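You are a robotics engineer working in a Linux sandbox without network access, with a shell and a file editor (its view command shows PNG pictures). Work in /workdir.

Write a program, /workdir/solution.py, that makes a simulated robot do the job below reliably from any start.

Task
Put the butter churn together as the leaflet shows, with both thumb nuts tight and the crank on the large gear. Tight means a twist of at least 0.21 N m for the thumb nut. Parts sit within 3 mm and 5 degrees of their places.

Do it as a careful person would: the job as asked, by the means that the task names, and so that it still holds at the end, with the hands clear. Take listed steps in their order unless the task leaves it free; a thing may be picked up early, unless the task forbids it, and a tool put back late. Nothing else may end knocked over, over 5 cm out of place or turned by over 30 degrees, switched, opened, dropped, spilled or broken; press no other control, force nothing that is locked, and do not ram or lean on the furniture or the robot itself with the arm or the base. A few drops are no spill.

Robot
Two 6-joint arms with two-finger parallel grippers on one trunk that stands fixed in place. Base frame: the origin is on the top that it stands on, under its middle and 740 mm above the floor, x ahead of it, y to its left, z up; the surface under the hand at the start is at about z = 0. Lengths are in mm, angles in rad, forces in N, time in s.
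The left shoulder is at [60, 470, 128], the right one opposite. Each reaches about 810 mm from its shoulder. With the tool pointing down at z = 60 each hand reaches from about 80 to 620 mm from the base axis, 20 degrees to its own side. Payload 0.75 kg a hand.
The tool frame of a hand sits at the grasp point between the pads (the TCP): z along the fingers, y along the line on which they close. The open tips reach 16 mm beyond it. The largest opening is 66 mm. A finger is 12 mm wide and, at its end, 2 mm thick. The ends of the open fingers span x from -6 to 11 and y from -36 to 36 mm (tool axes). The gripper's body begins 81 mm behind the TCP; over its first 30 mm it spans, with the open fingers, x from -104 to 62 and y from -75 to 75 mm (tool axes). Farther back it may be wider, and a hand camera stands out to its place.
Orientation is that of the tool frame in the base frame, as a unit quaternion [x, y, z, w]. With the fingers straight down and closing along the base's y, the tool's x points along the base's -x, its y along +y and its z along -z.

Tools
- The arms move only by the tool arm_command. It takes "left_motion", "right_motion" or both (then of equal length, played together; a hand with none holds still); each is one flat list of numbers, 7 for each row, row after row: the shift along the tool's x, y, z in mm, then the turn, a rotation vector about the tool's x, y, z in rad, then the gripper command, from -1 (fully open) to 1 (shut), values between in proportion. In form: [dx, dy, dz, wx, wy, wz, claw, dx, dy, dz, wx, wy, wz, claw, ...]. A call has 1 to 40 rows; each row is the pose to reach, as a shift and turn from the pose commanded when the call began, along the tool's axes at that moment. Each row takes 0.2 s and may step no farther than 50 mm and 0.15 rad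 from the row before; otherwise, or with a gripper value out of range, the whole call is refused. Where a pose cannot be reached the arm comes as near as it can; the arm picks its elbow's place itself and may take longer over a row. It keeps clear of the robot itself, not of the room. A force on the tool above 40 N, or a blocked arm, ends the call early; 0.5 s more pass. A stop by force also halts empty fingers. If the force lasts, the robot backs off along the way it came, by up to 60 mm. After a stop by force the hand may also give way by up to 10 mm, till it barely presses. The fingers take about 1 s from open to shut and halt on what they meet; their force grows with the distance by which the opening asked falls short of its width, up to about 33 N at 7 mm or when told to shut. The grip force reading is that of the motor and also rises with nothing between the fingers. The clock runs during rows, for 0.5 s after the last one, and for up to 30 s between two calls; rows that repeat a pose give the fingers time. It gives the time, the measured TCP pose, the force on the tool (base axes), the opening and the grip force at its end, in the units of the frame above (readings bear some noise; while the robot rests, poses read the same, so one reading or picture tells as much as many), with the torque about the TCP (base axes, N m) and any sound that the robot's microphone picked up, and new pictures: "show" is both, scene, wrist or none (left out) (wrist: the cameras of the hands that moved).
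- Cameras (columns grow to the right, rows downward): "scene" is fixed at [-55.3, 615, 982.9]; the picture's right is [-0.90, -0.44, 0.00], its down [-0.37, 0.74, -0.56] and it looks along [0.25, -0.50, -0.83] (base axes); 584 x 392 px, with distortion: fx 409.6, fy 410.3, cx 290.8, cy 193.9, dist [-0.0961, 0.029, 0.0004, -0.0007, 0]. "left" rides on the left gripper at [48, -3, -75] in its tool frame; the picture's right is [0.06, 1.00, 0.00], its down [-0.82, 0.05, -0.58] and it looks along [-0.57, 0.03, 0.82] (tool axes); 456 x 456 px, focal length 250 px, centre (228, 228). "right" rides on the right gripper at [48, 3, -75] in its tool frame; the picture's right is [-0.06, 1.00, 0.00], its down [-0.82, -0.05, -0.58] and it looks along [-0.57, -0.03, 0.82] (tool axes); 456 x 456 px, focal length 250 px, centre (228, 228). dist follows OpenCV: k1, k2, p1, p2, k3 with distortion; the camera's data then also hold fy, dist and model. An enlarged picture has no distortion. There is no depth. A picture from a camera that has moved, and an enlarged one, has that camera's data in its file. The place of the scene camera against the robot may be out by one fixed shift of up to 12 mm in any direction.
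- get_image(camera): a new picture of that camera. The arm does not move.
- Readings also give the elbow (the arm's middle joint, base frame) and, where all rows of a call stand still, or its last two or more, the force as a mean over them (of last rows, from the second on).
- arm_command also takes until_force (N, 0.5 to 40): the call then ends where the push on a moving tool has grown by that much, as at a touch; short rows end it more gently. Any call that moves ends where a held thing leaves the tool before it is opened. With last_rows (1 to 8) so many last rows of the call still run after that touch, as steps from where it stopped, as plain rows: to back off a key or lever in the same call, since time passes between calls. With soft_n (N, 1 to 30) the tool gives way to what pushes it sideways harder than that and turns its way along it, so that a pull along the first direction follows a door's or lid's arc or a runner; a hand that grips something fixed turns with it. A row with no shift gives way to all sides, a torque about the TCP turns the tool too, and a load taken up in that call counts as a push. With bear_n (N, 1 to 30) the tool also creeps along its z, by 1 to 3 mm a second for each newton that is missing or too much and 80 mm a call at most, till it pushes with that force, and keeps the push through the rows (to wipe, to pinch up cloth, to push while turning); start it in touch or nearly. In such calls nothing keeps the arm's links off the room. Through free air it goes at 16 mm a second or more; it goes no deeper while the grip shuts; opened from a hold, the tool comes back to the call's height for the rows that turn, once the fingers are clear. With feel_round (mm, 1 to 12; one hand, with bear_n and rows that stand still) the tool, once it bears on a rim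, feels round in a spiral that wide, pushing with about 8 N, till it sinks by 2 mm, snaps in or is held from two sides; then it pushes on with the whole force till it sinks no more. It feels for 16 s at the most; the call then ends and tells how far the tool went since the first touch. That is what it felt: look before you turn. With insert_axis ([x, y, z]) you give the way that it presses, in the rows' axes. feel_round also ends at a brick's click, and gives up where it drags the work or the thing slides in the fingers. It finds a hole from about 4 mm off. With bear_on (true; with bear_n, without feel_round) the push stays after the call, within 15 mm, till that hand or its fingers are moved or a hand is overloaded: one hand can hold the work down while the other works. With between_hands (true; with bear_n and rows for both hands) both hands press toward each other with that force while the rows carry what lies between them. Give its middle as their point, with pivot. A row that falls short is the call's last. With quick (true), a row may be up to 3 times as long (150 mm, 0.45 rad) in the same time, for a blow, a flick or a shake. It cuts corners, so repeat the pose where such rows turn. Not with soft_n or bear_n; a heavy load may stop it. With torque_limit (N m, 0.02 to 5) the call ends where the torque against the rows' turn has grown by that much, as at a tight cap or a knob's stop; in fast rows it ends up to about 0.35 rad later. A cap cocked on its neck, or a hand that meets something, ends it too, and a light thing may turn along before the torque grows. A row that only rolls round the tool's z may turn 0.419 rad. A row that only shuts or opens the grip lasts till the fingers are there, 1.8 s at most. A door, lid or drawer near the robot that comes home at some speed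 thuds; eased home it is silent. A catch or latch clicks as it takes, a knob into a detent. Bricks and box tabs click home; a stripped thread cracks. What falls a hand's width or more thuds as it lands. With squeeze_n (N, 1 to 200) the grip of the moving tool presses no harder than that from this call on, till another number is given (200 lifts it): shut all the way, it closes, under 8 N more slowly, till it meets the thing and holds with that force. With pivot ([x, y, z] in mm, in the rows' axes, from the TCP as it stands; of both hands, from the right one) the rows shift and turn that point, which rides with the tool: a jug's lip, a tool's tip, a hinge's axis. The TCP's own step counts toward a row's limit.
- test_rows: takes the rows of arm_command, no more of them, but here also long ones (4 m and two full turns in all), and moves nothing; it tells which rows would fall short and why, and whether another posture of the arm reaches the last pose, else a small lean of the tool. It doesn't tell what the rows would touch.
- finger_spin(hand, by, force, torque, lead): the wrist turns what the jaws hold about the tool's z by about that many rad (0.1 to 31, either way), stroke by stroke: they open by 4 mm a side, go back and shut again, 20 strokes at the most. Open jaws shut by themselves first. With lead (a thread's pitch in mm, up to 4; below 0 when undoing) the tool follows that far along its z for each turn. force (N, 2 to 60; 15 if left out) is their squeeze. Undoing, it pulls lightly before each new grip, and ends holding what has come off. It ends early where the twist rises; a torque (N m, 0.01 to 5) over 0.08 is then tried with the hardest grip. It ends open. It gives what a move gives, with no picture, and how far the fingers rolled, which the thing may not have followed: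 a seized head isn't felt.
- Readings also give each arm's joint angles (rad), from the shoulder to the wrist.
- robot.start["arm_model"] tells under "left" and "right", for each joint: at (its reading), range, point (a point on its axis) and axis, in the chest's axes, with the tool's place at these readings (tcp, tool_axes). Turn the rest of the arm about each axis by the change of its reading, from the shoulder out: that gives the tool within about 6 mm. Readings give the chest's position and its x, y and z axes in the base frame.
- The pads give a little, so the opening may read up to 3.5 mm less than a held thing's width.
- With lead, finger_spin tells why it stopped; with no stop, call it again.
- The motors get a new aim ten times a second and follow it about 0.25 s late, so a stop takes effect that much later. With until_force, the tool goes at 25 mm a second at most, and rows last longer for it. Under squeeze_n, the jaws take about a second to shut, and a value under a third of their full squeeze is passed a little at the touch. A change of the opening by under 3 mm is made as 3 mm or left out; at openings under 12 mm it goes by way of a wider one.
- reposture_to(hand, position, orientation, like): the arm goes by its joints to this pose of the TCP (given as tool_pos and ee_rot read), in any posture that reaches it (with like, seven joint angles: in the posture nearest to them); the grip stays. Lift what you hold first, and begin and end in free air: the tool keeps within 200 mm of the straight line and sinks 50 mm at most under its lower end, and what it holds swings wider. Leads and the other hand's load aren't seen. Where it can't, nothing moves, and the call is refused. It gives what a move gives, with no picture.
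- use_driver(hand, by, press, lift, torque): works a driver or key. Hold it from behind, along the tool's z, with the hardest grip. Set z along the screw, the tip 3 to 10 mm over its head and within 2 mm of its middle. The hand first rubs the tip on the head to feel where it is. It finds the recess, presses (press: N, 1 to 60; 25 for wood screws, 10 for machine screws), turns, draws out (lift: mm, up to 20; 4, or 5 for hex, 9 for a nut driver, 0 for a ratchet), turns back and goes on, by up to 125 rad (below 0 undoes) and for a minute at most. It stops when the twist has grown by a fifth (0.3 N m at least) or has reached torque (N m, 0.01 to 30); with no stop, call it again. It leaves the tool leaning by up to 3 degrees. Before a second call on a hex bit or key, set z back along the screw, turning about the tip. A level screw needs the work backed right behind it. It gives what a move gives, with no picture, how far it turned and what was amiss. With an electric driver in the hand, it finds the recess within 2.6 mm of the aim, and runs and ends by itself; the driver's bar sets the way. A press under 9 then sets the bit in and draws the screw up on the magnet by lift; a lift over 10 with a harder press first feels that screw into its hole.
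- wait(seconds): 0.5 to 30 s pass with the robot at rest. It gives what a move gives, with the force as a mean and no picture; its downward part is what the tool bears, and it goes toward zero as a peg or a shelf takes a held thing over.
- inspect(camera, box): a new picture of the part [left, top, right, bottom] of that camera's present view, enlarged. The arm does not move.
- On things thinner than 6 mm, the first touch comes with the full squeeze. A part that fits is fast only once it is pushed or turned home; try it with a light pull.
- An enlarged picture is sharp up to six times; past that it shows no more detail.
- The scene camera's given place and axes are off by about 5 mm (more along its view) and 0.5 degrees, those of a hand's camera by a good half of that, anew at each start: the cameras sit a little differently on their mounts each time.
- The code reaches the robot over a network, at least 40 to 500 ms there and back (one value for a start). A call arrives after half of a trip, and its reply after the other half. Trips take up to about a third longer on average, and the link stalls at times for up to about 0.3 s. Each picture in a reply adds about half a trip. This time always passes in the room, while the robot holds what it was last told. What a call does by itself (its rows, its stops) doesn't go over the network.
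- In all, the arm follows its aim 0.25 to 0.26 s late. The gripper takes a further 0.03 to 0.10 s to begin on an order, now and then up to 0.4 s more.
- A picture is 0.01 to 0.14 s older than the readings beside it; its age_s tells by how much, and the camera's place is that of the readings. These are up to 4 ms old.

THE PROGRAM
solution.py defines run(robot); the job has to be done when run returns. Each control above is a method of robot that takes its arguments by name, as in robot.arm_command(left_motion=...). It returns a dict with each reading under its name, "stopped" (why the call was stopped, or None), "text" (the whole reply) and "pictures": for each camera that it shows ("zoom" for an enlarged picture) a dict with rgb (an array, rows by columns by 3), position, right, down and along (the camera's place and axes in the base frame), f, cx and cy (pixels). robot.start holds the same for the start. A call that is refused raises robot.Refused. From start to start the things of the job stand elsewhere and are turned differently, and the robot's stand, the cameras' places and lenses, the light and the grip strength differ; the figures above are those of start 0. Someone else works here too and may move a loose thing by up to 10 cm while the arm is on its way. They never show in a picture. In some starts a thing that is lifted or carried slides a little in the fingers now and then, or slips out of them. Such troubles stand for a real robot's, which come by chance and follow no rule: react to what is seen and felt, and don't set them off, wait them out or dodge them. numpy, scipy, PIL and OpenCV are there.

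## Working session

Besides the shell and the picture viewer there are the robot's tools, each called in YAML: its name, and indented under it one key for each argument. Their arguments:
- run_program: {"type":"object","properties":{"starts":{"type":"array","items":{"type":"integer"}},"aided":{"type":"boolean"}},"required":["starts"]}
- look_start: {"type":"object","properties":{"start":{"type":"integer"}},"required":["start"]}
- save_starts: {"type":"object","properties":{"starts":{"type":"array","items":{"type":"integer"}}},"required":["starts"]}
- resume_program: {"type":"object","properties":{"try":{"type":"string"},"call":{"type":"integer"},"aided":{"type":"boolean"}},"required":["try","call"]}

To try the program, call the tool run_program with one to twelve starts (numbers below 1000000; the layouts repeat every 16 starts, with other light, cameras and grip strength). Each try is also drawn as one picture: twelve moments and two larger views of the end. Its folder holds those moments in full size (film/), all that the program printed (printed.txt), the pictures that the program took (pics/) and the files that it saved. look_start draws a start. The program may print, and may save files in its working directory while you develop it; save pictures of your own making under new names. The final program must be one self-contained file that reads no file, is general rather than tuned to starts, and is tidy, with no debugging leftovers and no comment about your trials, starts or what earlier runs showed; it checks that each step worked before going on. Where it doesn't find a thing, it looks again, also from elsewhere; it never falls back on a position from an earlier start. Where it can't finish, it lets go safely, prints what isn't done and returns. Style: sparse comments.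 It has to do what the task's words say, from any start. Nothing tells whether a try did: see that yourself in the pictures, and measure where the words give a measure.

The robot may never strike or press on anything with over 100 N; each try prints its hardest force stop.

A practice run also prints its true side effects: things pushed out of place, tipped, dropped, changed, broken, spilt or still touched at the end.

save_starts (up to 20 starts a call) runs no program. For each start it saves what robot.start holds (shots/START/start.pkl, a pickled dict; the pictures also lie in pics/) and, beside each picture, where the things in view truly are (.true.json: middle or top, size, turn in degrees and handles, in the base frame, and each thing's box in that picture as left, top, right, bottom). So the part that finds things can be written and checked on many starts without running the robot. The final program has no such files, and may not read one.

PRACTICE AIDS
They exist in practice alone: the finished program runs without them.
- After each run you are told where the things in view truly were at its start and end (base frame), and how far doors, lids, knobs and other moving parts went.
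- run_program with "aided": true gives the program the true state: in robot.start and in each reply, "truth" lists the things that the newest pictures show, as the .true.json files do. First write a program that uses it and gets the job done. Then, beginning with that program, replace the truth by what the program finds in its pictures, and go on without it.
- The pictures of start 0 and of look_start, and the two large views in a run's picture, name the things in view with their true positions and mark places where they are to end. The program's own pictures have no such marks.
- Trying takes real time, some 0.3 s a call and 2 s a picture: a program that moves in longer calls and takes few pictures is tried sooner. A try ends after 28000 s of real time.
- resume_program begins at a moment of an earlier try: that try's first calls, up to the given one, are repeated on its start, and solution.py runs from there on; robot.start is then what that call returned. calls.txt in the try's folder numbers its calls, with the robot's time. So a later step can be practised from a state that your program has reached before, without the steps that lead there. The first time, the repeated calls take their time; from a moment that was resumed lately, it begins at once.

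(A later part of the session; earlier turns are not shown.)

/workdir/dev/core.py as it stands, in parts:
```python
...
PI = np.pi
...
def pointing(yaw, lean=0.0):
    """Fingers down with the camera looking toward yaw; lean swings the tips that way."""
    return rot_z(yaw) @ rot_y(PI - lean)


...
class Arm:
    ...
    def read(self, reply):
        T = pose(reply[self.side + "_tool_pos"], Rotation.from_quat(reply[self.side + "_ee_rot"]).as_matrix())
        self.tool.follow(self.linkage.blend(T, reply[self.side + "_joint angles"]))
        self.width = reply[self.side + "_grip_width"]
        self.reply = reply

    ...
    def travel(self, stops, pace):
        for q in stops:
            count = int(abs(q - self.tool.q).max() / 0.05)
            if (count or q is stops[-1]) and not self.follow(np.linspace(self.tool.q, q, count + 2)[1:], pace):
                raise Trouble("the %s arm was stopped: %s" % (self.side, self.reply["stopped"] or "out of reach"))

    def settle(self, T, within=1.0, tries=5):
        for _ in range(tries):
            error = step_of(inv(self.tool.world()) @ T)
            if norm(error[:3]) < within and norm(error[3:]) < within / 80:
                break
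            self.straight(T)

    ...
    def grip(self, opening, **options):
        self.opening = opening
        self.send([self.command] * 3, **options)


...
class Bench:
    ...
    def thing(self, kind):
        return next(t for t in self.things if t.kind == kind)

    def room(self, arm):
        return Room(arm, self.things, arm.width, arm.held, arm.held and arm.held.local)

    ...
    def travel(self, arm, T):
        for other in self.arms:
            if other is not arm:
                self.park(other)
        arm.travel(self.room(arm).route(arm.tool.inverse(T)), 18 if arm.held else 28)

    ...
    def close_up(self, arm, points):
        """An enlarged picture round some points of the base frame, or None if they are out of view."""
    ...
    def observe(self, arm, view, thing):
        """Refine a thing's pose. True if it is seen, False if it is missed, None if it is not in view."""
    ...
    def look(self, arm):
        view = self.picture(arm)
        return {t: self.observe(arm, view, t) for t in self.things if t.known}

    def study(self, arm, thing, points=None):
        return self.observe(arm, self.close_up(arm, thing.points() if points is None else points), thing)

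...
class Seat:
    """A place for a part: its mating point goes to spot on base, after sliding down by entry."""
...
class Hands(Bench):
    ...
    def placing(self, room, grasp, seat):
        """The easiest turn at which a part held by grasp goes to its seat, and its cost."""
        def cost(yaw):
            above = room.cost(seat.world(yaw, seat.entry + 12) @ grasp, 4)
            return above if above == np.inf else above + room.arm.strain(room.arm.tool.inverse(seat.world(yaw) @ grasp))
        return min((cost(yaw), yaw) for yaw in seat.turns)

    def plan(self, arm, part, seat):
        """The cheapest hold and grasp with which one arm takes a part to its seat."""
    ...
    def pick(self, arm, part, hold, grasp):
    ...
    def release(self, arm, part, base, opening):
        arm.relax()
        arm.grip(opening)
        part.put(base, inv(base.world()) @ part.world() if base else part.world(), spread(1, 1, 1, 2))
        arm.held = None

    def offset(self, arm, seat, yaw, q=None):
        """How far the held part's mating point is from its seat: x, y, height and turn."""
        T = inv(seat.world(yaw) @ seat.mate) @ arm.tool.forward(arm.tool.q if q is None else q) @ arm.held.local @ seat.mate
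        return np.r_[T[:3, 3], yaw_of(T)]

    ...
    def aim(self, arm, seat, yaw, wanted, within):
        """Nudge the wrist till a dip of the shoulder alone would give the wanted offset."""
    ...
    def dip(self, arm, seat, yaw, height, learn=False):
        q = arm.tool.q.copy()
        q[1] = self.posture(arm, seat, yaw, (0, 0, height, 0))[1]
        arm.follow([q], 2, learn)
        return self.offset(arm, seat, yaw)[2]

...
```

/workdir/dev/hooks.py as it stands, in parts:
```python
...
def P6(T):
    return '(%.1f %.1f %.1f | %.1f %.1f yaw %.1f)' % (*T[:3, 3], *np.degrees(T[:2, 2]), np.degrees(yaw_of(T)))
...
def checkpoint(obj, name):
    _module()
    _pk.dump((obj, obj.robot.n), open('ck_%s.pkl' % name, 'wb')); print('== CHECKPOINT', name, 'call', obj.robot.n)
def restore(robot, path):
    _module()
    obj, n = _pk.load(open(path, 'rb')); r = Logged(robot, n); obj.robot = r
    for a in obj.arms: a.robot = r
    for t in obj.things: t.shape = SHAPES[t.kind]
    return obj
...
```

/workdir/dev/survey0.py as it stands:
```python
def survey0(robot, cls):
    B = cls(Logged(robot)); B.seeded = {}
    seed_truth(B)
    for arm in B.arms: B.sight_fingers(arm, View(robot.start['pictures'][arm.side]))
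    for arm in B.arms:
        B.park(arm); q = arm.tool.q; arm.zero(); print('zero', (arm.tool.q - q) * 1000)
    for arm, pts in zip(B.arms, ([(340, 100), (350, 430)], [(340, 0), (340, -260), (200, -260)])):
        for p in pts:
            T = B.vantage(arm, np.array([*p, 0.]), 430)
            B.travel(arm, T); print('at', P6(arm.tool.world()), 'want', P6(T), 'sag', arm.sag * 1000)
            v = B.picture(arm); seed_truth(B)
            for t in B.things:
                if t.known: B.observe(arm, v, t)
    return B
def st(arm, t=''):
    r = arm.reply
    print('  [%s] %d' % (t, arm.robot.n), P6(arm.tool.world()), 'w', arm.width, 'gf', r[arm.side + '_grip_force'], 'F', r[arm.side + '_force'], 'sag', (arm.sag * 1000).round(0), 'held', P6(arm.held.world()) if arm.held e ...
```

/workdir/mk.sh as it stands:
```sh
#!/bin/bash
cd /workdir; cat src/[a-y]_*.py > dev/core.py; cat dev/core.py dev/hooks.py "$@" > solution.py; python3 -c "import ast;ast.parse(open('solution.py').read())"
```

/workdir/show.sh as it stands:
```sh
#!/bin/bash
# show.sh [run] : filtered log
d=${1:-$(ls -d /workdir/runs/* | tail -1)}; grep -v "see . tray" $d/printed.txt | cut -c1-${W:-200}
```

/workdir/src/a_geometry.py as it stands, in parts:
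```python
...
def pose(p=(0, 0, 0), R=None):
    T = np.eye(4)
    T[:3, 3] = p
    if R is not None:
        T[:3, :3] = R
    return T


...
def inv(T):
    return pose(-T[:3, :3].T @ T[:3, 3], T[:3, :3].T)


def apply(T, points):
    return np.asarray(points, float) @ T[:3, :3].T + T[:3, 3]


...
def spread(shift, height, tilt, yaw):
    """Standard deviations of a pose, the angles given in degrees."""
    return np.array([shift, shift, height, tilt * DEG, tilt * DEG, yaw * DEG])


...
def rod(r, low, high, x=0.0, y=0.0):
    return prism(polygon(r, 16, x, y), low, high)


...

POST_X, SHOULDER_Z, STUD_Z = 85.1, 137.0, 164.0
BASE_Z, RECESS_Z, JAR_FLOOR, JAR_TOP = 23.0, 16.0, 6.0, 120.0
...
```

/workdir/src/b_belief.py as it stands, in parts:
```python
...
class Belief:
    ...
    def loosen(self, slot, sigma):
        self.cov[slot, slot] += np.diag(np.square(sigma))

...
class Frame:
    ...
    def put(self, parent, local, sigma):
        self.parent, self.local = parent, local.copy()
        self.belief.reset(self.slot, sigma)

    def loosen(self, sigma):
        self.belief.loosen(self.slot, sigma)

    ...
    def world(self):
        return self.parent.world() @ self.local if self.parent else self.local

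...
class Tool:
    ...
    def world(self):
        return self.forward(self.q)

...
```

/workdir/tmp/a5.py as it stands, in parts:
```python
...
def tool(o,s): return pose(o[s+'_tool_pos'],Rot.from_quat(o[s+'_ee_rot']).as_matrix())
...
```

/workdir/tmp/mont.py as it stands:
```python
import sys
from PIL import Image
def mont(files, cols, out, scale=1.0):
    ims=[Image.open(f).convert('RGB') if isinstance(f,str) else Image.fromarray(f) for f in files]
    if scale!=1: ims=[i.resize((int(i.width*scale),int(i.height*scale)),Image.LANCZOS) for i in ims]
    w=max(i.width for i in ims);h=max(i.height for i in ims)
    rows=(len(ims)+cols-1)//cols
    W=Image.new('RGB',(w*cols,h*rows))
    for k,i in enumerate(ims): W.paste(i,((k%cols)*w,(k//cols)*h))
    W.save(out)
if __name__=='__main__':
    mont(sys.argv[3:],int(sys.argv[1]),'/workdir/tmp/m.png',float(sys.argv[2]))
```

```bash
cd /workdir && sed -i 's/POST_X, SHOULDER_Z, STUD_Z = 85.1, 137.0, 164.0/POST_X, SHOULDER_Z, STUD_Z = 85.1, 135.5, 164.0/' src/a_geometry.py && cat > dev/e10.py <<'EOF'
def run(robot):
    global VERBOSE
    B = restore(robot, '/workdir/runs/015_start0/ck_lid.pkl')
    stand, jar, dasher, lid = B.thing('stand'), B.thing('jar'), B.thing('dasher'), B.thing('lid')
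    dasher.put(lid, inv(lid.world()) @ pose(apply(stand.world(), (0,0,22)), dasher.world()[:3,:3]), spread(.7,.7,.5,3))
    arm = B.arms[1]
    part = min((t for t in B.things if t.kind == 'nut'), key=lambda t: t.world()[1, 3])
    seats = [Seat(stand, (x, 0, 147.3), 17) for x in (-POST_X, POST_X)]
    plans = [B.plan(arm, part, s) for s in seats]; print([p[0] for p in plans])
    k = int(plans[1][0] < plans[0][0]); seat = seats[k]; c, hold, grasp = plans[k]
    print('plan', k, c, P6(grasp))
    B.pick(arm, part, hold, grasp); st(arm, 'picked'); print('in hand', P6(inv(part.local)), 'meant', P6(grasp))
    c, yaw = B.placing(B.room(arm), inv(part.local), seat); print(c, yaw)
    at = lambda lift: seat.world(yaw, lift) @ inv(part.local)
    B.travel(arm, at(seat.entry + 20)); st(arm, 'above')
    part.loosen(spread(.3, .3, 1, 1)); B.look(arm); print('in hand', P6(inv(part.local)))
    VERBOSE = True
    arm.settle(at(seat.entry + 5), 1.5); B.look(arm); B.study(arm, stand, apply(seat.world(yaw), rod(25, 0, 30))); st(arm, 'near')
    checkpoint(B, 'nutnear')
    B.aim(arm, seat, yaw, (0, 0, 17, 0), .4)
    for h in (15, 13, 11, 9):
        B.dip(arm, seat, yaw, h); part.loosen(spread(.1, .1, .5, .3)); v = B.close_up(arm, apply(seat.world(yaw), rod(30, 0, 30)))
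        for t in (lid, stand, part): B.observe(arm, v, t)
        print(B.offset(arm, seat, yaw)); st(arm)
    checkpoint(B, 'nuton')
    r = B.robot.finger_spin(hand=arm.side, by=6.28, force=15, lead=1.25); arm.read(r); print(r['text']); st(arm)
    B.close_up(arm, apply(seat.world(yaw), rod(30, 0, 30)))
    r = B.robot.finger_spin(hand=arm.side, by=6.28, force=15, lead=1.25); arm.read(r); print(r['text']); st(arm)
    B.close_up(arm, apply(seat.world(yaw), rod(30, 0, 30)))
EOF
./mk.sh dev/survey0.py dev/e10.py
```

```text
(no output)
```

resume_program:
  try: "015_start0"
  call: 172
  aided: true

```text
start 0: the program ran to its end; ended at 372 s after 49 calls; force stops 0; side effects: churn nut2 is still touched; picture: runs/016_start0/film.png
truly, at the start (base frame, mm): churn stand middle [304.0, 27.0, 82.0], turned 6.0 degrees; churn jar middle [444.0, 378.0, 64.0], turned -89.0 degrees; churn dasher middle [311.0, 461.0, 77.0], turned 52.0 degrees; churn lid middle [441.0, -282.0, 22.0], turned 81.0 degrees; small gear middle [338.0, -225.0, 14.0], turned -90.0 degrees; large gear middle [298.0, -165.0, 22.0], turned -90.0 degrees; churn crank middle [153.0, -281.0, 22.0], turned -26.0 degrees; thumb nut middle [475.0, 462.0, 12.0], turned -84.0 degrees; thumb nut middle [279.0, -348.0, 12.0], turned -24.0 degrees; churn leaflet middle [613.0, 80.0, 133.0], turned -90.0 degrees; grey prep tray middle [368.0, -240.0, 6.0], turned -90.0 degrees; teal prep tray middle [389.0, 432.0, 6.0], turned -89.0 degrees
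truly, at the end (base frame, mm): churn stand middle [303.0, 27.0, 82.0], turned 6.0 degrees; churn jar middle [304.0, 26.0, 76.0], turned -125.0 degrees; churn dasher middle [302.0, 26.0, 95.0], turned 6.0 degrees; churn lid middle [303.0, 27.0, 148.0], turned 6.0 degrees; large gear middle [298.0, -166.0, 22.0], turned -90.0 degrees; churn crank middle [153.0, -281.0, 22.0], turned -26.0 degrees; thumb nut middle [219.0, 17.0, 162.0], turned -54.0 degrees; grey prep tray middle [368.0, -241.0, 6.0], turned -90.0 degrees; teal prep tray middle [389.0, 432.0, 6.0], turned -89.0 degrees; churn leaflet middle [613.0, 80.0, 133.0], turned -90.0 degrees
08] [0.06 0.01 0.01]
    217 see r nut f542 n101 q0.99 m0.71 [-0.01 -0.01  0.01] [-0.06  0.04  0.01]
[ 0.01 -0.38  9.88  0.  ]
  [] 217 (218.6 18.1 178.4 | 0.3 -1.5 yaw 133.4) w 25.2 gf 33.0 F [2.0, 2.5, 2.3] sag [  0. -24.  -5.   0.  -3.  -0.] held (218.9 18.5 157.3 | -0.0 1.6 yaw 141.2)
== CHECKPOINT nuton call 217
  !! STOP 218 the arm has no room for the strokes
  >> 218 finger_spin fingers rolled: 3.368 | strokes: 5 | stopped: the arm has no room for the strokes
clock: 343.9
left_tool_pos: [263.2, 466.6, 325.0]
left_ee_rot: [0.004, 0.999, -0.022, -0.025]
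left_force: [0.0, -0.1, -0.2]
left_torque: [0.01, 0.02, 0.01]
left_grip_width: 29.7
left_grip_force: 0.0
left_joint angles: [-0.024, -0.428, 0.0, 1.663, 0.045, 1.957, -0.017]
left_elbow: [-10.1, 468.1, 426.0]
right_tool_pos: [224.9, 7.0, 173.2]
right_ee_rot: [0.79, 0.611, -0.041, 0.021]
right_force: [2.5, 7.3, 1.7]
right_torque: [-0.12, 0.02, -0.04]
right_grip_width: 26.9
right_grip_force: 15.5
right_joint angles: [1.236, 0.632, 0.0, 0.815, 0.009, 1.785, 3.06]
right_elbow: [133.8, -257.1, 335.0]
chest position: [0.1, 0.0, 128.0]
chest axes: [[1.0, 0.0, 0.0], [0.0, 1.0, 0.0], [0.0, 0.0, 1.0]]
fingers rolled: 3.368
strokes: 5
stopped: the arm has no room for the strokes
  [] 218 (219.0 18.3 173.9 | -0.3 -1.6 yaw -94.5) w 26.9 gf 15.5 F [2.5, 7.3, 1.7] sag [  0. -24.  -5.   0.  -3.  -0.] held (218.8 16.7 153.0 | -0.0 1.5 yaw -35.0)
  !! STOP 220 the arm has no room for the strokes
  >> 220 finger_spin fingers rolled: 0.052 | strokes: 3 | stopped: the arm has no room for the strokes
clock: 371.6
left_tool_pos: [263.2, 466.6, 325.0]
left_ee_rot: [0.004, 0.999, -0.022, -0.025]
left_force: [0.0, 0.1, 0.2]
left_torque: [0.02, -0.02, -0.01]
left_grip_width: 29.7
left_grip_force: 0.1
left_joint angles: [-0.024, -0.428, 0.0, 1.663, 0.045, 1.957, -0.017]
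left_elbow: [-10.1, 468.1, 426.0]
right_tool_pos: [224.6, 5.8, 171.4]
right_ee_rot: [0.737, 0.674, -0.046, 0.02]
right_force: [-2.3, -3.1, -0.7]
right_torque: [0.05, -0.03, 0.07]
right_grip_width: 27.3
right_grip_force: 12.3
right_joint angles: [1.234, 0.63, 0.0, 0.824, 0.009, 1.785, 2.896]
right_elbow: [134.0, -258.0, 335.0]
chest position: [0.1, 0.0, 128.0]
chest axes: [[1.0, 0.0, 0.0], [0.0, 1.0, 0.0], [0.0, 0.0, 1.0]]
fingers rolled: 0.052
strokes: 3
stopped: the arm has no room for the strokes
  [] 220 (218.7 17.0 172.0 | -0.4 -2.0 yaw -106.6) w 27.3 gf 12.3 F [-2.3, -3.1, -0.7] sag [  0. -24.  -5.   0.  -3.  -0.] held (218.6 15.3 151.1 | 0.1 1.8 yaw -25.6)
```

```bash
cd /workdir && ./show.sh | head -90; ls runs/016_start0 runs/016_start0/pics; tail -12 runs/016_start0/calls.txt
```

```text
[np.float64(3.8397575269158484), np.float64(6.680327554588089)]
plan 0 3.8397575269158484 (-0.0 0.0 20.0 | 0.0 -0.0 yaw 0.0)
    176 see r nut f250 n95 q0.98 m0.83 [ 0.16 -1.76  1.06] [-0.18  0.03  0.02]
    176 see r crank f250 n67 q0.96 m0.63 [-0.01 -0.69  0.42] [-0.04 -0.18 -0.36]
    177 see r nut f1390 n138 q0.98 m0.80 [ 0.12 -0.17  0.16] [ 0.07 -0.08 -0.08]
    184 see r nut f1212 n139 q0.98 m0.75 [ 0.02 -0.53 -0.34] [ 0.13 -0.04 -0.01]
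    189 see r nut f1106 n101 q0.99 m0.72 [ 0.52 -1.36 -0.2 ] [ 0.09 -0.11 -4.03]
  [picked] 189 (278.9 -348.5 56.5 | -0.0 -0.3 yaw -95.7) w 25.2 gf 33.0 F [0.8, 0.9, -5.1] sag [  1. -10.  -7.  -2.   2.   3.] held (278.9 -349.7 35.6 | -0.2 0.4 yaw -28.2)
in hand (-0.4 1.0 20.9 | -0.3 -0.1 yaw 93.6) meant (-0.0 0.0 20.0 | 0.0 -0.0 yaw 0.0)
1.500030759995641 2.356194490192345
  [above] 193 (220.1 19.3 202.8 | 0.3 0.0 yaw -66.9) w 25.2 gf 32.8 F [0.3, -0.3, -3.5] sag [ -0. -16. -12.  -2.   2.  -2.] held (220.5 20.3 181.9 | -0.1 -0.1 yaw 141.5)
    194 see r stand f250 n235 q0.89 m0.53 [ 0.1  -1.53 -0.03] [-0.18  0.03 -0.06]
    194 see r lid f250 n233 q0.87 m0.70 [ 0.07  0.32 -0.29] [-0.01  0.01  0.17]
    194 see r nut f250 n97 q0.88 m0.58 [ 0.03  0.03 -0.25] [ 0.52  0.01 -0.39]
in hand (-0.4 1.1 21.2 | -0.3 -0.5 yaw -169.0)
      195 want [  3. -35. 103.  -4. -70.   3.] miss [-2.1 11.4 -9.4  0.3  2.9 -2.2] e [  4. -41.   2.  -4.  -5.   2.]
      196 want [  2. -11.   9.  -0.  -3.   2.] miss [-0.   9.1 -7.   0.2  3.3 -1.2] e [  3. -42.   2.  -3.  -6.   2.]
      197 want [ 0. -9.  7. -0. -3.  1.] miss [-0.   8.7 -7.4  0.2  3.5 -1.2] e [  2. -44.   4.  -3.  -7.   2.]
      198 want [ 0. -9.  7. -0. -4.  1.] miss [ 0.1  2.8 -1.9 -0.4  1.7 -1.3] e [  1. -41.   1.  -3.  -6.   3.]
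    199 see r stand f250 n236 q0.96 m0.58 [-0.18 -0.6   0.14] [-0.08  0.04 -0.05]
    199 see r lid f250 n229 q0.87 m0.67 [ 0.06 -0.   -0.61] [0.09 0.01 0.06]
    199 see r nut f250 n97 q0.92 m0.60 [ 0.01 -0.02 -0.05] [ 0.11  0.01 -0.04]
    200 see r stand f682 n183 q0.92 m0.56 [0.48 0.16 0.34] [-0.07 -0.1   0.1 ]
  [near] 200 (218.3 17.3 190.1 | 0.5 0.2 yaw -25.3) w 25.2 gf 33.0 F [4.6, 14.4, 2.0] sag [  0. -25.  -5.  -2.  -2.  -0.] held (218.7 18.4 168.9 | 0.1 0.0 yaw 141.1)
== CHECKPOINT nutnear call 200
      201 want [0. 0. 0. 0. 2. 0.] miss [ 0.  -4.2  3.5 -4.  -1.4 -0.4] e [  1. -28.  -6.   1.   3.   1.]
      202 want [ 0.  0.  0.  4. -2.  0.] miss [-0.1  0.5 -0.3  0.8 -3.6  0.4] e [  2. -28.  -6.   1.  -1.   1.]
      203 want [0. 0. 0. 0. 4. 0.] miss [ 0.1 -0.8 -2.3  0.6  7.5 -0.7] e [  1. -28.  -3.  -1.  -5.   1.]
      204 want [ 0.  0.  0. -1. -6.  0.] miss [ 0.1 -0.8  0.8 -2.3 -1.2  0.5] e [  1. -27.  -4.  -1.  -5.   0.]
      205 want [0. 0. 0. 2. 0. 0.] miss [ 0.2  0.4 -1.   1.9  1.8  0.5] e [  1. -27.  -3.  -0.  -6.  -0.]
      206 want [ 0.  0.  0. -2.  0.  0.] miss [-0.5 -0.  -0.5 -1.7  2.4 -0.6] e [  2. -27.  -3.  -2.  -7.   1.]
      207 want [ 0.  0.  0.  3. -2.  0.] miss [ 0.3 -0.3 -0.  -3.4 -0.4  0.1] e [  1. -27.  -3.   5.  -6.   1.]
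      208 want [0. 0. 0. 3. 0. 0.] miss [ 0.3 -0.2 -0.4  1.1 -0.3 -0.3] e [  1. -27.  -2.   2.  -5.   1.]
      209 want [ 0.  0.  0. -2.  1.  0.] miss [-0.2 -0.4  0.1 -1.1 -0.9  0.4] e [  1. -26.  -2.  -1.   1.   0.]
      210 want [ 0. 18.  0.  0.  0.  0.] miss [ 0.2  3.5  0.2 -1.8  3.6 -0.1] e [  1. -13.  -3.   1.  -5.   0.]
    210 dip to 15.0 from [-0.45  0.23 24.48 -0.  ] got [-0.75  0.2  13.14 -0.  ] F [-3.4, -10.8, -4.2]
    211 see r lid f561 n190 q0.83 m0.61 [ 0.18 -0.57  0.54] [ 0.08  0.02 -0.08]
    211 see r stand f561 n205 q0.84 m0.50 [0.22 0.94 0.23] [ 0.27 -0.05  0.04]
    211 see r nut f561 n102 q0.99 m0.73 [-0.03  0.01  0.14] [-0.22  0.05 -0.04]
[-0.39  0.16 12.72  0.  ]
  [] 211 (218.6 17.3 181.3 | 0.3 -1.3 yaw 134.0) w 25.2 gf 33.0 F [-3.4, -10.8, -4.2] sag [  0. -24.  -5.   0.  -3.  -0.] held (218.9 17.9 160.2 | 0.1 1.5 yaw 141.2)
      212 want [ 0. -1.  0.  0.  0.  0.] miss [-0.1  0.7  0.9  0.2 -3.4 -0.1] e [  1. -18.  -3.   1.  -1.   1.]
    212 dip to 13.0 from [-0.39  0.16 12.72  0.03] got [-0.21 -0.42 12.36  0.03] F [0.5, -1.1, -0.1]
    213 see r lid f553 n191 q0.87 m0.62 [ 0.04 -0.16  0.14] [ 0.08  0.03 -0.04]
    213 see r stand f553 n201 q0.88 m0.53 [0.06 0.26 0.14] [ 0.07 -0.01  0.03]
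    213 see r nut f553 n102 q0.99 m0.73 [-0.01  0.    0.07] [-0.09 -0.   -0.06]
[-0.12 -0.44 12.23 -0.  ]
  [] 213 (218.7 17.9 180.7 | 0.3 -1.3 yaw 138.7) w 25.2 gf 32.8 F [0.5, -1.1, -0.1] sag [  0. -24.  -5.   0.  -3.  -0.] held (219.0 18.5 159.7 | 0.0 1.4 yaw 141.1)
      214 want [0. 2. 0. 0. 0. 0.] miss [ 0.4 -1.3 -1.  -0.1  2.   0.2] e [ 1. -9. -2.  1. -3.  0.]
    214 dip to 11.0 from [-0.12 -0.44 12.23 -0.  ] got [-0.05 -0.18 11.98  0.01] F [0.2, -3.0, 2.7]
    215 see r lid f553 n189 q0.88 m0.62 [-0.07 -0.    0.08] [ 0.06  0.01 -0.03]
    215 see r stand f553 n201 q0.89 m0.50 [-0.06  0.16  0.05] [0.04 0.02 0.01]
    215 see r nut f553 n102 q0.98 m0.72 [-0.01  0.    0.03] [-0.02  0.01 -0.03]
[-0.09 -0.2  11.9  -0.  ]
  [] 215 (218.6 17.8 180.4 | 0.3 -1.4 yaw 135.1) w 25.2 gf 33.1 F [0.2, -3.0, 2.7] sag [  0. -24.  -5.   0.  -3.  -0.] held (218.9 18.3 159.3 | 0.0 1.6 yaw 141.1)
      216 want [0. 6. 0. 0. 0. 0.] miss [-0.  -5.7  6.5  0.6 -6.5  0. ] e [ 1. -4. -9.  0.  3.  0.]
    216 dip to 9.0 from [-0.09 -0.2  11.9  -0.01] got [ 0.08 -0.38  9.98 -0.01] F [2.0, 2.5, 2.3]
    217 see r lid f542 n189 q0.88 m0.61 [-0.08  0.05  0.08] [ 0.04  0.02 -0.03]
    217 see r stand f542 n202 q0.88 m0.52 [-0.    0.23  0.08] [0.06 0.01 0.01]
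    217 see r nut f542 n101 q0.99 m0.71 [-0.01 -0.01  0.01] [-0.06  0.04  0.01]
[ 0.01 -0.38  9.88  0.  ]
  [] 217 (218.6 18.1 178.4 | 0.3 -1.5 yaw 133.4) w 25.2 gf 33.0 F [2.0, 2.5, 2.3] sag [  0. -24.  -5.   0.  -3.  -0.] held (218.9 18.5 157.3 | -0.0 1.6 yaw 141.2)
== CHECKPOINT nuton call 217
  !! STOP 218 the arm has no room for the strokes
  >> 218 finger_spin fingers rolled: 3.368 | strokes: 5 | stopped: the arm has no room for the strokes
clock: 343.9
left_tool_pos: [263.2, 466.6, 325.0]
left_ee_rot: [0.004, 0.999, -0.022, -0.025]
left_force: [0.0, -0.1, -0.2]
left_torque: [0.01, 0.02, 0.01]
left_grip_width: 29.7
left_grip_force: 0.0
left_joint angles: [-0.024, -0.428, 0.0, 1.663, 0.045, 1.957, -0.017]
left_elbow: [-10.1, 468.1, 426.0]
right_tool_pos: [224.9, 7.0, 173.2]
right_ee_rot: [0.79, 0.611, -0.041, 0.021]
right_force: [2.5, 7.3, 1.7]
right_torque: [-0.12, 0.02, -0.04]
right_grip_width: 26.9
right_grip_force: 15.5
right_joint angles: [1.236, 0.632, 0.0, 0.815, 0.009, 1.785, 3.06]
right_elbow: [133.8, -257.1, 335.0]
chest position: [0.1, 0.0, 128.0]
chest axes: [[1.0, 0.0, 0.0], [0.0, 1.0, 0.0], [0.0, 0.0, 1.0]]
fingers rolled: 3.368
strokes: 5
stopped: the arm has no room for the strokes
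  [] 218 (219.0 18.3 173.9 | -0.3 -1.6 yaw -94.5) w 26.9 gf 15.5 F [2.5, 7.3, 1.7] sag [  0. -24.  -5.   0.  -3.  -0.] held (218.8 16.7 153.0 | -0.0 1.5 yaw -35.0)
  !! STOP 220 the arm has no room for the strokes
  >> 220 finger_spin fingers rolled: 0.052 | strokes: 3 | stopped: the arm has no room for the strokes
runs/016_start0:
calls.txt
ck_nutnear.pkl
ck_nuton.pkl
film
film.png
moves.pkl
ov0176.jpg
ov0177.jpg
ov0184.jpg
ov0189.jpg
ov0194.jpg
ov0199.jpg
ov0200.jpg
ov0211.jpg
ov0213.jpg
ov0215.jpg
ov0217.jpg
pics
printed.txt
solution.py

runs/016_start0/pics:
206_zoom.json
206_zoom.png
210_right.json
210_right.png
211_zoom.json
211_zoom.png
219_zoom.json
219_zoom.png
224_zoom.json
224_zoom.png
230_right.json
230_right.png
236_right.json
236_right.png
237_zoom.json
237_zoom.png
248_zoom.json
248_zoom.png
251_zoom.json
251_zoom.png
253_zoom.json
253_zoom.png
255_zoom.json
255_zoom.png
258_zoom.json
258_zoom.png
261_zoom.json
261_zoom.png
210 299.9 s arm_command
211 299.9 s inspect
212 301.2 s arm_command
213 301.3 s inspect
214 302.6 s arm_command
215 302.6 s inspect
216 304.1 s arm_command
217 304.2 s inspect
218 343.9 s finger_spin
219 344.0 s inspect
220 371.6 s finger_spin
221 371.7 s inspect
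```

```bash
cd /workdir/runs/016_start0 && python3 ../../tmp/mont.py 3 1 pics/236_right.png pics/248_zoom.png pics/255_zoom.png pics/258_zoom.png pics/261_zoom.png pics/224_zoom.png
```

```text
(no output)
```

View /workdir/tmp/m.png

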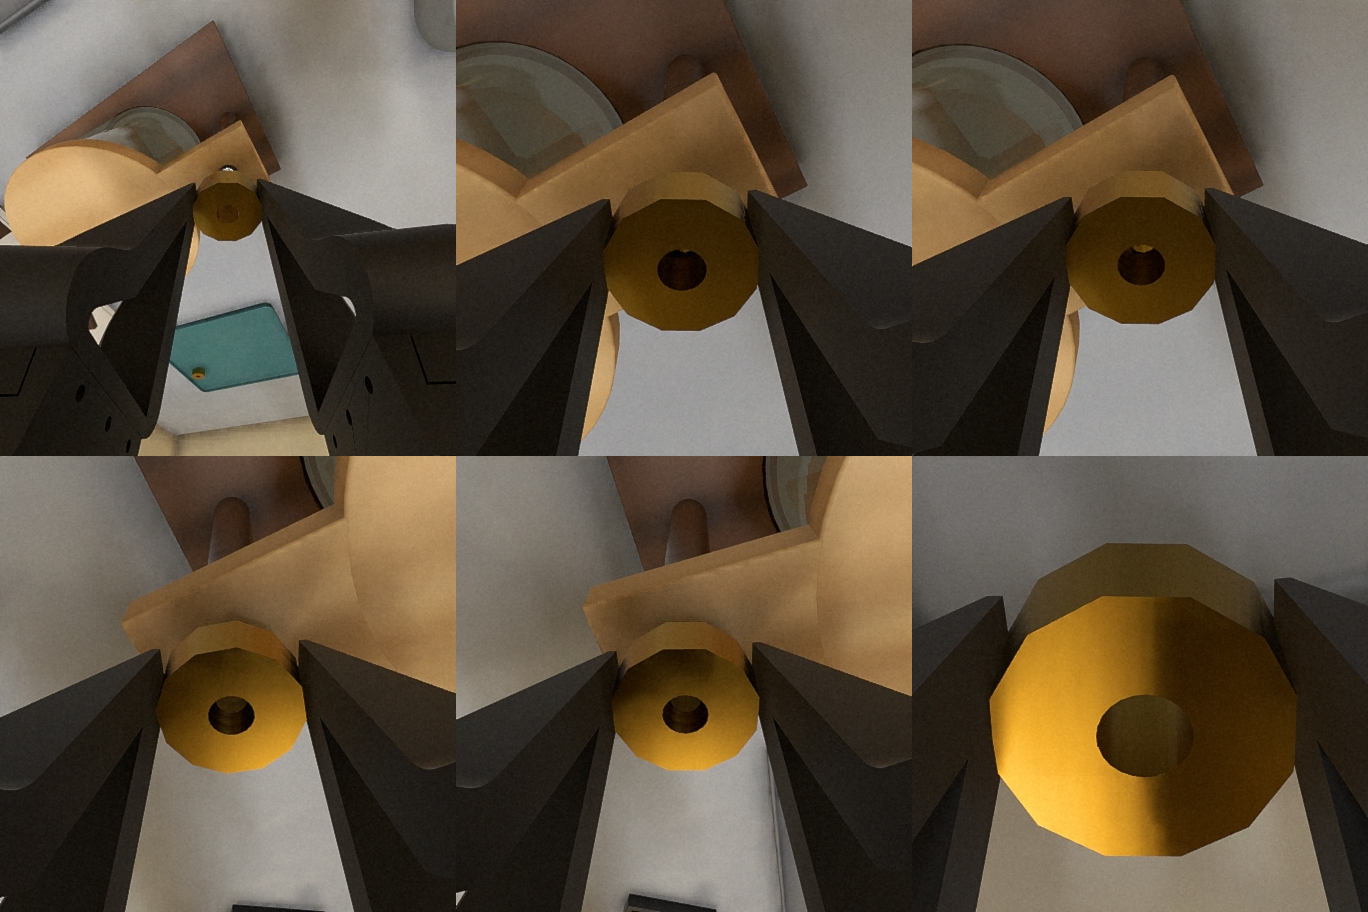

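```bash
cd /workdir && cat > dev/e11.py <<'EOF'
def run(robot):
    global VERBOSE
    B = restore(robot, '/workdir/runs/016_start0/ck_nuton.pkl')
    stand, jar, dasher, lid = B.thing('stand'), B.thing('jar'), B.thing('dasher'), B.thing('lid')
    arm = B.arms[1]; part = arm.held
    seat = Seat(stand, (-POST_X, 0, 147.3), 17)
    print(arm.tool.q)
    def see():
        part.loosen(spread(.3, .3, 2, 10))
        v = B.close_up(arm, apply(seat.world(0), rod(30, 0, 30)))
        for t in (lid, stand, part): B.observe(arm, v, t)
        print('nut', P6(part.local), 'lid', P6(lid.local), [t for k, t in B.robot.truth.items() if 'nutFalse' in k])
    B.release(arm, part, stand, 38); see()
    q = arm.tool.q.copy(); q[5] = -1.5; arm.travel([q], 30); see(); st(arm)
    for by in (1.0, 3.0, 6.0, 6.0):
        r = B.robot.finger_spin(hand=arm.side, by=by, force=15, lead=1.25); arm.read(r); print(r['clock'], r['right_joint angles'], r['right_torque']); st(arm)
        see()
EOF
./mk.sh dev/survey0.py dev/e11.py
```

```text
(no output)
```

resume_program:
  try: "016_start0"
  call: 217
  aided: true

```text
start 0: the program ran to its end; ended at 391 s after 13 calls; force stops 0; side effects: churn nut2 is still touched; picture: runs/017_start0/film.png
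truly, at the start (base frame, mm): churn stand middle [304.0, 27.0, 82.0], turned 6.0 degrees; churn jar middle [444.0, 378.0, 64.0], turned -89.0 degrees; churn dasher middle [311.0, 461.0, 77.0], turned 52.0 degrees; churn lid middle [441.0, -282.0, 22.0], turned 81.0 degrees; small gear middle [338.0, -225.0, 14.0], turned -90.0 degrees; large gear middle [298.0, -165.0, 22.0], turned -90.0 degrees; churn crank middle [153.0, -281.0, 22.0], turned -26.0 degrees; thumb nut middle [475.0, 462.0, 12.0], turned -84.0 degrees; thumb nut middle [279.0, -348.0, 12.0], turned -24.0 degrees; churn leaflet middle [613.0, 80.0, 133.0], turned -90.0 degrees; grey prep tray middle [368.0, -240.0, 6.0], turned -90.0 degrees; teal prep tray middle [389.0, 432.0, 6.0], turned -89.0 degrees
truly, at the end (base frame, mm): churn stand middle [303.0, 26.0, 82.0], turned 6.0 degrees; churn jar middle [304.0, 26.0, 76.0], turned -124.0 degrees; churn dasher middle [302.0, 26.0, 95.0], turned 6.0 degrees; churn lid middle [303.0, 26.0, 148.0], turned 7.0 degrees; large gear middle [298.0, -166.0, 22.0], turned -90.0 degrees; churn crank middle [153.0, -281.0, 22.0], turned -26.0 degrees; thumb nut middle [475.0, 462.0, 12.0], turned -84.0 degrees; thumb nut middle [219.0, 17.0, 162.0], turned -116.0 degrees; grey prep tray middle [368.0, -241.0, 6.0], turned -90.0 degrees; teal prep tray middle [389.0, 432.0, 6.0], turned -89.0 degrees; churn leaflet middle [613.0, 80.0, 133.0], turned -90.0 degrees
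 0.3) [{'name': 'thumb nut', 'centre': [219.0, 18.0, 163.0], 'size': [28.0, 28.0, 15.0], 'yaw': 80.0, 'tilt': 0, 'foot_top_z': [155.0, 170.0]}]
  >> 225 finger_spin fingers rolled: 3.002 | strokes: 2
327.4 [1.237, 0.62, 0.0, 0.812, 0.0, 1.787, 2.498] [-0.05, 0.08, 0.02]
  [] 225 (218.7 18.1 180.9 | 0.4 -1.0 yaw -64.6) w 40.2 gf 0.1 F [-1.6, -4.9, -2.9] sag [  0. -23.  -2.   0.  -5.  -3.] held None
    226 see r lid f550 n153 q0.86 m0.63 [-0.22 -1.04  0.24] [-0.16 -0.05  0.05]
    226 see r stand f550 n98 q0.99 m0.61 [0.38 0.54 0.29] [ 0.13 -0.12  0.07]
    226 see r nut f550 n139 q0.98 m0.68 [ 0.02  0.03 -0.47] [-0.03 -0.02  7.23]
nut (-85.4 -0.0 154.0 | -0.0 -0.0 yaw 140.9) lid (-0.7 -0.0 129.6 | -0.1 0.1 yaw 0.3) [{'name': 'thumb nut', 'centre': [219.0, 17.0, 163.0], 'size': [28.0, 28.0, 15.0], 'yaw': -93.0, 'tilt': 0, 'foot_top_z': [155.0, 170.0]}]
  !! STOP 227 the arm has no room for the strokes
  >> 227 finger_spin fingers rolled: 0.419 | strokes: 3 | stopped: the arm has no room for the strokes
362.9 [1.239, 0.62, 0.0, 0.829, 0.002, 1.773, 2.525] [-0.16, -0.02, -0.05]
  [] 227 (218.4 19.4 176.2 | 0.2 -1.0 yaw -87.3) w 26.9 gf 16.2 F [1.2, 3.7, 1.6] sag [  0. -23.  -2.   0.  -5.  -3.] held None
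    228 see r lid f535 n124 q0.83 m0.58 [ 0.09 -0.37 -0.05] [-0.11  0.01  0.08]
    228 see r stand f535 n99 q1.00 m0.61 [0.18 0.27 0.16] [ 0.05 -0.04  0.05]
    228 see r nut f535 n112 q0.95 m0.66 [-0.09 -0.03 -0.18] [-0.03  0.    9.11]
nut (-85.3 0.0 153.8 | -0.0 -0.0 yaw 149.9) lid (-0.8 -0.0 129.6 | -0.2 0.2 yaw 0.3) [{'name': 'thumb nut', 'centre': [219.0, 17.0, 162.0], 'size': [28.0, 28.0, 15.0], 'yaw': -114.0, 'tilt': 0, 'foot_top_z': [155.0, 170.0]}]
  !! STOP 229 the arm has no room for the strokes
  >> 229 finger_spin fingers rolled: 0.052 | strokes: 3 | stopped: the arm has no room for the strokes
391.3 [1.236, 0.618, 0.0, 0.827, 0.005, 1.778, 3.06] [-0.13, -0.03, 0.0]
  [] 229 (218.7 17.6 177.4 | -0.0 -1.1 yaw -77.7) w 26.9 gf 12.9 F [1.4, 2.7, 1.2] sag [  0. -23.  -2.   0.  -5.  -3.] held None
    230 see r lid f537 n106 q0.92 m0.58 [ 0.3  -0.69  0.17] [-0.15  0.03  0.09]
    230 see r stand f537 n80 q0.99 m0.67 [0.44 0.48 0.32] [ 0.11 -0.16  0.  ]
    230 see r nut f537 n110 q0.99 m0.73 [ 0.03  0.26 -0.03] [ 0.13 -0.02 -1.51]
nut (-85.4 -0.2 153.8 | 0.1 0.1 yaw 148.4) lid (-0.8 -0.1 129.6 | -0.1 0.2 yaw 0.3) [{'name': 'thumb nut', 'centre': [219.0, 17.0, 162.0], 'size': [28.0, 28.0, 15.0], 'yaw': -116.0, 'tilt': 0, 'foot_top_z': [155.0, 170.0]}]
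```

```bash
cd /workdir && W=260 ./show.sh | head -24
```

```text
[ 1.24  0.62  0.82  0.    1.78 -0.01]
    220 see r lid f540 n216 q0.82 m0.65 [-0.08 -0.23 -0.11] [-0.03  0.05 -0.11]
    220 see r stand f540 n194 q0.91 m0.56 [0.01 0.1  0.07] [0.03 0.   0.  ]
    220 see r nut f540 n137 q0.99 m0.72 [ 0.23  0.19 -2.11] [-1.12 -0.75 -0.68]
nut (-85.3 -0.0 154.4 | -0.0 0.5 yaw 134.3) lid (-0.7 0.0 129.6 | -0.1 0.1 yaw 0.3) [{'name': 'thumb nut', 'centre': [219.0, 18.0, 163.0], 'size': [28.0, 28.0, 15.0], 'yaw': 140.0, 'tilt': 0, 'foot_top_z': [155.0, 170.0]}]
    222 see r lid f545 n110 q0.97 m0.69 [ 0.35 -0.86 -0.51] [-0.18  0.04 -0.04]
    222 see r stand f545 n64 q1.00 m0.73 [ 0.69 -0.18  0.26] [-0.06 -0.22  0.05]
    222 see r nut f545 n137 q0.95 m0.69 [0.08 0.05 0.22] [-0.27 -0.46 -0.11]
nut (-85.4 0.0 154.6 | 0.1 0.0 yaw 134.2) lid (-0.7 0.0 129.7 | -0.1 0.1 yaw 0.3) [{'name': 'thumb nut', 'centre': [219.0, 18.0, 163.0], 'size': [28.0, 28.0, 15.0], 'yaw': 140.0, 'tilt': 0, 'foot_top_z': [155.0, 170.0]}]
  [] 222 (218.5 17.6 179.8 | 0.2 -1.2 yaw 44.2) w 38.1 gf 0.1 F [-2.3, -5.9, -2.8] sag [  0. -23.  -2.   0.  -5.  -3.] held None
  >> 223 finger_spin fingers rolled: 0.995 | strokes: 1
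318.1 [1.236, 0.618, 0.0, 0.819, 0.002, 1.787, -0.504] [0.17, -0.07, 0.03]
  [] 223 (218.6 17.1 180.0 | 0.2 -1.2 yaw 97.8) w 39.5 gf 0.1 F [-1.2, -3.8, -2.8] sag [  0. -23.  -2.   0.  -5.  -3.] held None
    224 see r lid f558 n137 q0.92 m0.66 [ 0.2  -0.61  0.02] [ 0.06 -0.04 -0.  ]
    224 see r stand f558 n79 q0.90 m0.54 [-0.08 -0.21  0.05] [-0.05  0.03 -0.02]
    224 see r nut f558 n147 q0.96 m0.66 [-0.09 -0.02 -0.24] [-0.08  0.08 -0.5 ]
nut (-85.3 -0.0 154.4 | -0.0 0.0 yaw 133.7) lid (-0.7 0.0 129.6 | -0.1 0.1 yaw 0.3) [{'name': 'thumb nut', 'centre': [219.0, 18.0, 163.0], 'size': [28.0, 28.0, 15.0], 'yaw': 80.0, 'tilt': 0, 'foot_top_z': [155.0, 170.0]}]
  >> 225 finger_spin fingers rolled: 3.002 | strokes: 2
327.4 [1.237, 0.62, 0.0, 0.812, 0.0, 1.787, 2.498] [-0.05, 0.08, 0.02]
  [] 225 (218.7 18.1 180.9 | 0.4 -1.0 yaw -64.6) w 40.2 gf 0.1 F [-1.6, -4.9, -2.9] sag [  0. -23.  -2.   0.  -5.  -3.] held None
    226 see r lid f550 n153 q0.86 m0.63 [-0.22 -1.04  0.24] [-0.16 -0.05  0.05]
    226 see r stand f550 n98 q0.99 m0.61 [0.38 0.54 0.29] [ 0.13 -0.12  0.07]
    226 see r nut f550 n139 q0.98 m0.68 [ 0.02  0.03 -0.47] [-0.03 -0.02  7.23]
nut (-85.4 -0.0 154.0 | -0.0 -0.0 yaw 140.9) lid (-0.7 -0.0 129.6 | -0.1 0.1 yaw 0.3) [{'name': 'thumb nut', 'centre': [219.0, 17.0, 163.0], 'size': [28.0, 28.0, 15.0], 'yaw': -93.0, 'tilt': 0, 'foot_top_z': [155.0, 170.0]}]
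```

```bash
cd /workdir && cat > dev/e11.py <<'EOF'
def run(robot):
    global VERBOSE
    B = restore(robot, '/workdir/runs/016_start0/ck_nuton.pkl')
    stand, jar, dasher, lid = B.thing('stand'), B.thing('jar'), B.thing('dasher'), B.thing('lid')
    arm = B.arms[1]; part = arm.held
    seat = Seat(stand, (-POST_X, 0, 147.3), 17)
    def see():
        part.loosen(spread(.1, .1, 1, 10)); stand.loosen(spread(.7, 0, 0, .5))
        v = B.close_up(arm, apply(seat.world(0), rod(40, -10, 30)))
        for t in (lid, stand, part): B.observe(arm, v, t)
        print('nut', P6(part.local), 'lid', P6(lid.local), 'stand', P6(stand.local), [(t['centre'], t['yaw']) for k, t in B.robot.truth.items() if 'nutFalse' in k or 'stand' in k])
    def roll(to, rate, **kw):
        n = int(abs(to - arm.command[5]) / rate) + 1
        c = arm.command.copy(); rows = []
        for a in np.linspace(0, to - c[5], n + 1)[1:]: rows += [0, 0, 0, 0, 0, a, 1 - 2 * arm.opening / 66]
        arm.read(B.robot.arm_command(right_motion=rows, **kw)); c[5] = arm.tool.q[5] if arm.reply['stopped'] else to; arm.command = c
        print('   rolled to', round(arm.tool.q[5], 3), 'cmd', to, 'torque', arm.reply['right_torque'], 'F', arm.reply['right_force'], 'w', arm.width, arm.reply['right_grip_force'], arm.reply['clock'])
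        return not arm.reply['stopped']
    B.release(arm, part, stand, 38); see()
    for k in range(12):
        roll(-2.62, .4)
        T = arm.tool.world(); T[:3, 3] = apply(part.world(), (0, 0, 21)); T[:3, :3] = pointing(np.arctan2(-T[1, 0], -T[0, 0]))
        arm.settle(T, 1.0); st(arm); see()
        arm.grip(0, squeeze_n=20)
        ok = roll(2.62, .2, torque_limit=0.12)
        if not ok: break
        arm.grip(38)
    checkpoint(B, 'snug')
    see()
    arm.grip(0, squeeze_n=200)
    for k in range(24):
        if arm.tool.q[5] > 2.8:
            arm.grip(38); roll(arm.tool.q[5] - PI, .4); arm.grip(0)
        roll(arm.command[5] + .05, .02)
        if k % 4 == 3: see()
EOF
./mk.sh dev/survey0.py dev/e11.py
```

```text
(no output)
```

resume_program:
  try: "016_start0"
  call: 217
  aided: true

```text
start 0: the program ran to its end; ended at 456 s after 85 calls; force stops 0; side effects: churn nut2 is still touched; picture: runs/018_start0/film.png
truly, at the start (base frame, mm): churn stand middle [304.0, 27.0, 82.0], turned 6.0 degrees; churn jar middle [444.0, 378.0, 64.0], turned -89.0 degrees; churn dasher middle [311.0, 461.0, 77.0], turned 52.0 degrees; churn lid middle [441.0, -282.0, 22.0], turned 81.0 degrees; small gear middle [338.0, -225.0, 14.0], turned -90.0 degrees; large gear middle [298.0, -165.0, 22.0], turned -90.0 degrees; churn crank middle [153.0, -281.0, 22.0], turned -26.0 degrees; thumb nut middle [475.0, 462.0, 12.0], turned -84.0 degrees; thumb nut middle [279.0, -348.0, 12.0], turned -24.0 degrees; churn leaflet middle [613.0, 80.0, 133.0], turned -90.0 degrees; grey prep tray middle [368.0, -240.0, 6.0], turned -90.0 degrees; teal prep tray middle [389.0, 432.0, 6.0], turned -89.0 degrees
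truly, at the end (base frame, mm): churn stand middle [291.0, 34.0, 82.0], turned 1.0 degrees; churn jar middle [292.0, 34.0, 76.0], turned -130.0 degrees; churn dasher middle [290.0, 34.0, 95.0], turned 0.0 degrees; churn lid middle [290.0, 34.0, 148.0], turned 1.0 degrees; large gear middle [298.0, -166.0, 22.0], turned -90.0 degrees; churn crank middle [153.0, -281.0, 22.0], turned -26.0 degrees; thumb nut middle [475.0, 462.0, 12.0], turned -84.0 degrees; thumb nut middle [206.0, 33.0, 155.0], turned 95.0 degrees; teal prep tray middle [389.0, 432.0, 6.0], turned -89.0 degrees; grey prep tray middle [368.0, -241.0, 6.0], turned -90.0 degrees; churn leaflet middle [613.0, 80.0, 133.0], turned -90.0 degrees
07429531796 torque [-0.26, 0.01, 0.04] F [-1.9, -3.2, 4.6] w 22.0 29.2 443.6
   rolled to 0.397 cmd 0.4326707429531796 torque [-0.17, 0.16, 0.1] F [-1.1, 1.0, 4.0] w 21.7 28.1 444.8
   rolled to 0.445 cmd 0.4826707429531796 torque [0.04, -0.06, 0.13] F [-4.4, -9.5, -3.3] w 21.3 26.2 446.0
    292 see r lid f411 n171 q0.93 m0.68 [-0.16  1.26  0.09] [-0.07 -0.   -0.67]
    292 see r stand f411 n223 q0.86 m0.52 [ 0.18  0.16 -0.16] [ 0.03 -0.02  0.13]
    292 see r nut f411 n93 q0.28 m0.13 [-0.14 -0.51  0.38] [  7.87   1.95 -64.15]
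nut (-84.9 0.3 152.6 | -0.0 0.2 yaw 158.3) lid (-0.8 -0.1 129.5 | -0.1 -0.1 yaw 0.2) stand (291.9 29.0 0.2 | -0.0 0.0 yaw 3.3) [([291.0, 30.0, 82.0], 3.0), ([206.0, 25.0, 155.0], 98.0)]
   rolled to 0.488 cmd 0.5326707429531796 torque [0.08, -0.1, 0.15] F [-7.0, -14.4, -5.8] w 21.0 32.3 447.5
   rolled to 0.539 cmd 0.5826707429531797 torque [-0.3, 0.15, 0.16] F [-1.6, -3.7, 3.9] w 19.9 29.2 448.8
  !! STOP 295 stopped in row 1 (right hand): the held thing left the tool; the commanded pose is now the measured one
  >> 295 arm_command stopped in row 1 (right hand): the held thing left the tool; the commanded pose is now the measured one
   rolled to 0.569 cmd 0.6326707429531797 torque [0.08, 0.03, 0.03] F [1.3, -0.8, 1.2] w 0.0 25.4 449.9
   rolled to 0.616 cmd 0.6188932291595912 torque [-0.05, 0.02, 0.01] F [-0.5, -1.3, -0.6] w 0.0 26.3 451.1
    297 see r lid f422 n73 q0.52 m0.30 [-0.54  1.65  0.03] [ 0.01 -0.01 -1.77]
    297 see r stand f422 n213 q0.87 m0.49 [ 0.03  4.29 -0.27] [ 0.16  0.04 -2.38]
nut (-84.9 0.3 152.6 | -0.0 0.2 yaw 158.3) lid (-0.8 -0.1 129.5 | -0.1 -0.1 yaw 0.2) stand (291.8 32.3 0.1 | -0.0 0.0 yaw 1.0) [([291.0, 34.0, 82.0], 1.0), ([206.0, 33.0, 155.0], 95.0)]
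   rolled to 0.665 cmd 0.6688932291595913 torque [-0.05, -0.05, 0.01] F [-1.1, -2.0, -0.1] w 0.0 25.4 452.6
   rolled to 0.71 cmd 0.7188932291595913 torque [-0.15, 0.02, 0.02] F [1.4, 5.4, 2.5] w 0.0 26.4 453.8
   rolled to 0.76 cmd 0.7688932291595914 torque [-0.16, 0.02, 0.01] F [1.3, 5.6, 2.6] w 0.0 25.7 454.9
   rolled to 0.811 cmd 0.8188932291595914 torque [-0.17, 0.0, -0.01] F [2.0, 5.9, 2.7] w 0.0 25.7 456.1
    302 see r lid f435 n80 q0.89 m0.59 [-0.56  0.72  0.02] [-0.03 -0.   -0.32]
    302 see r stand f435 n207 q0.87 m0.52 [ 0.2  -0.37 -0.12] [-0.15 -0.05  0.05]
nut (-84.9 0.3 152.6 | -0.1 0.2 yaw 158.3) lid (-0.8 -0.1 129.6 | -0.1 -0.1 yaw 0.2) stand (291.4 32.9 0.1 | -0.0 0.0 yaw 0.7) [([291.0, 34.0, 82.0], 1.0), ([206.0, 33.0, 155.0], 95.0)]
```

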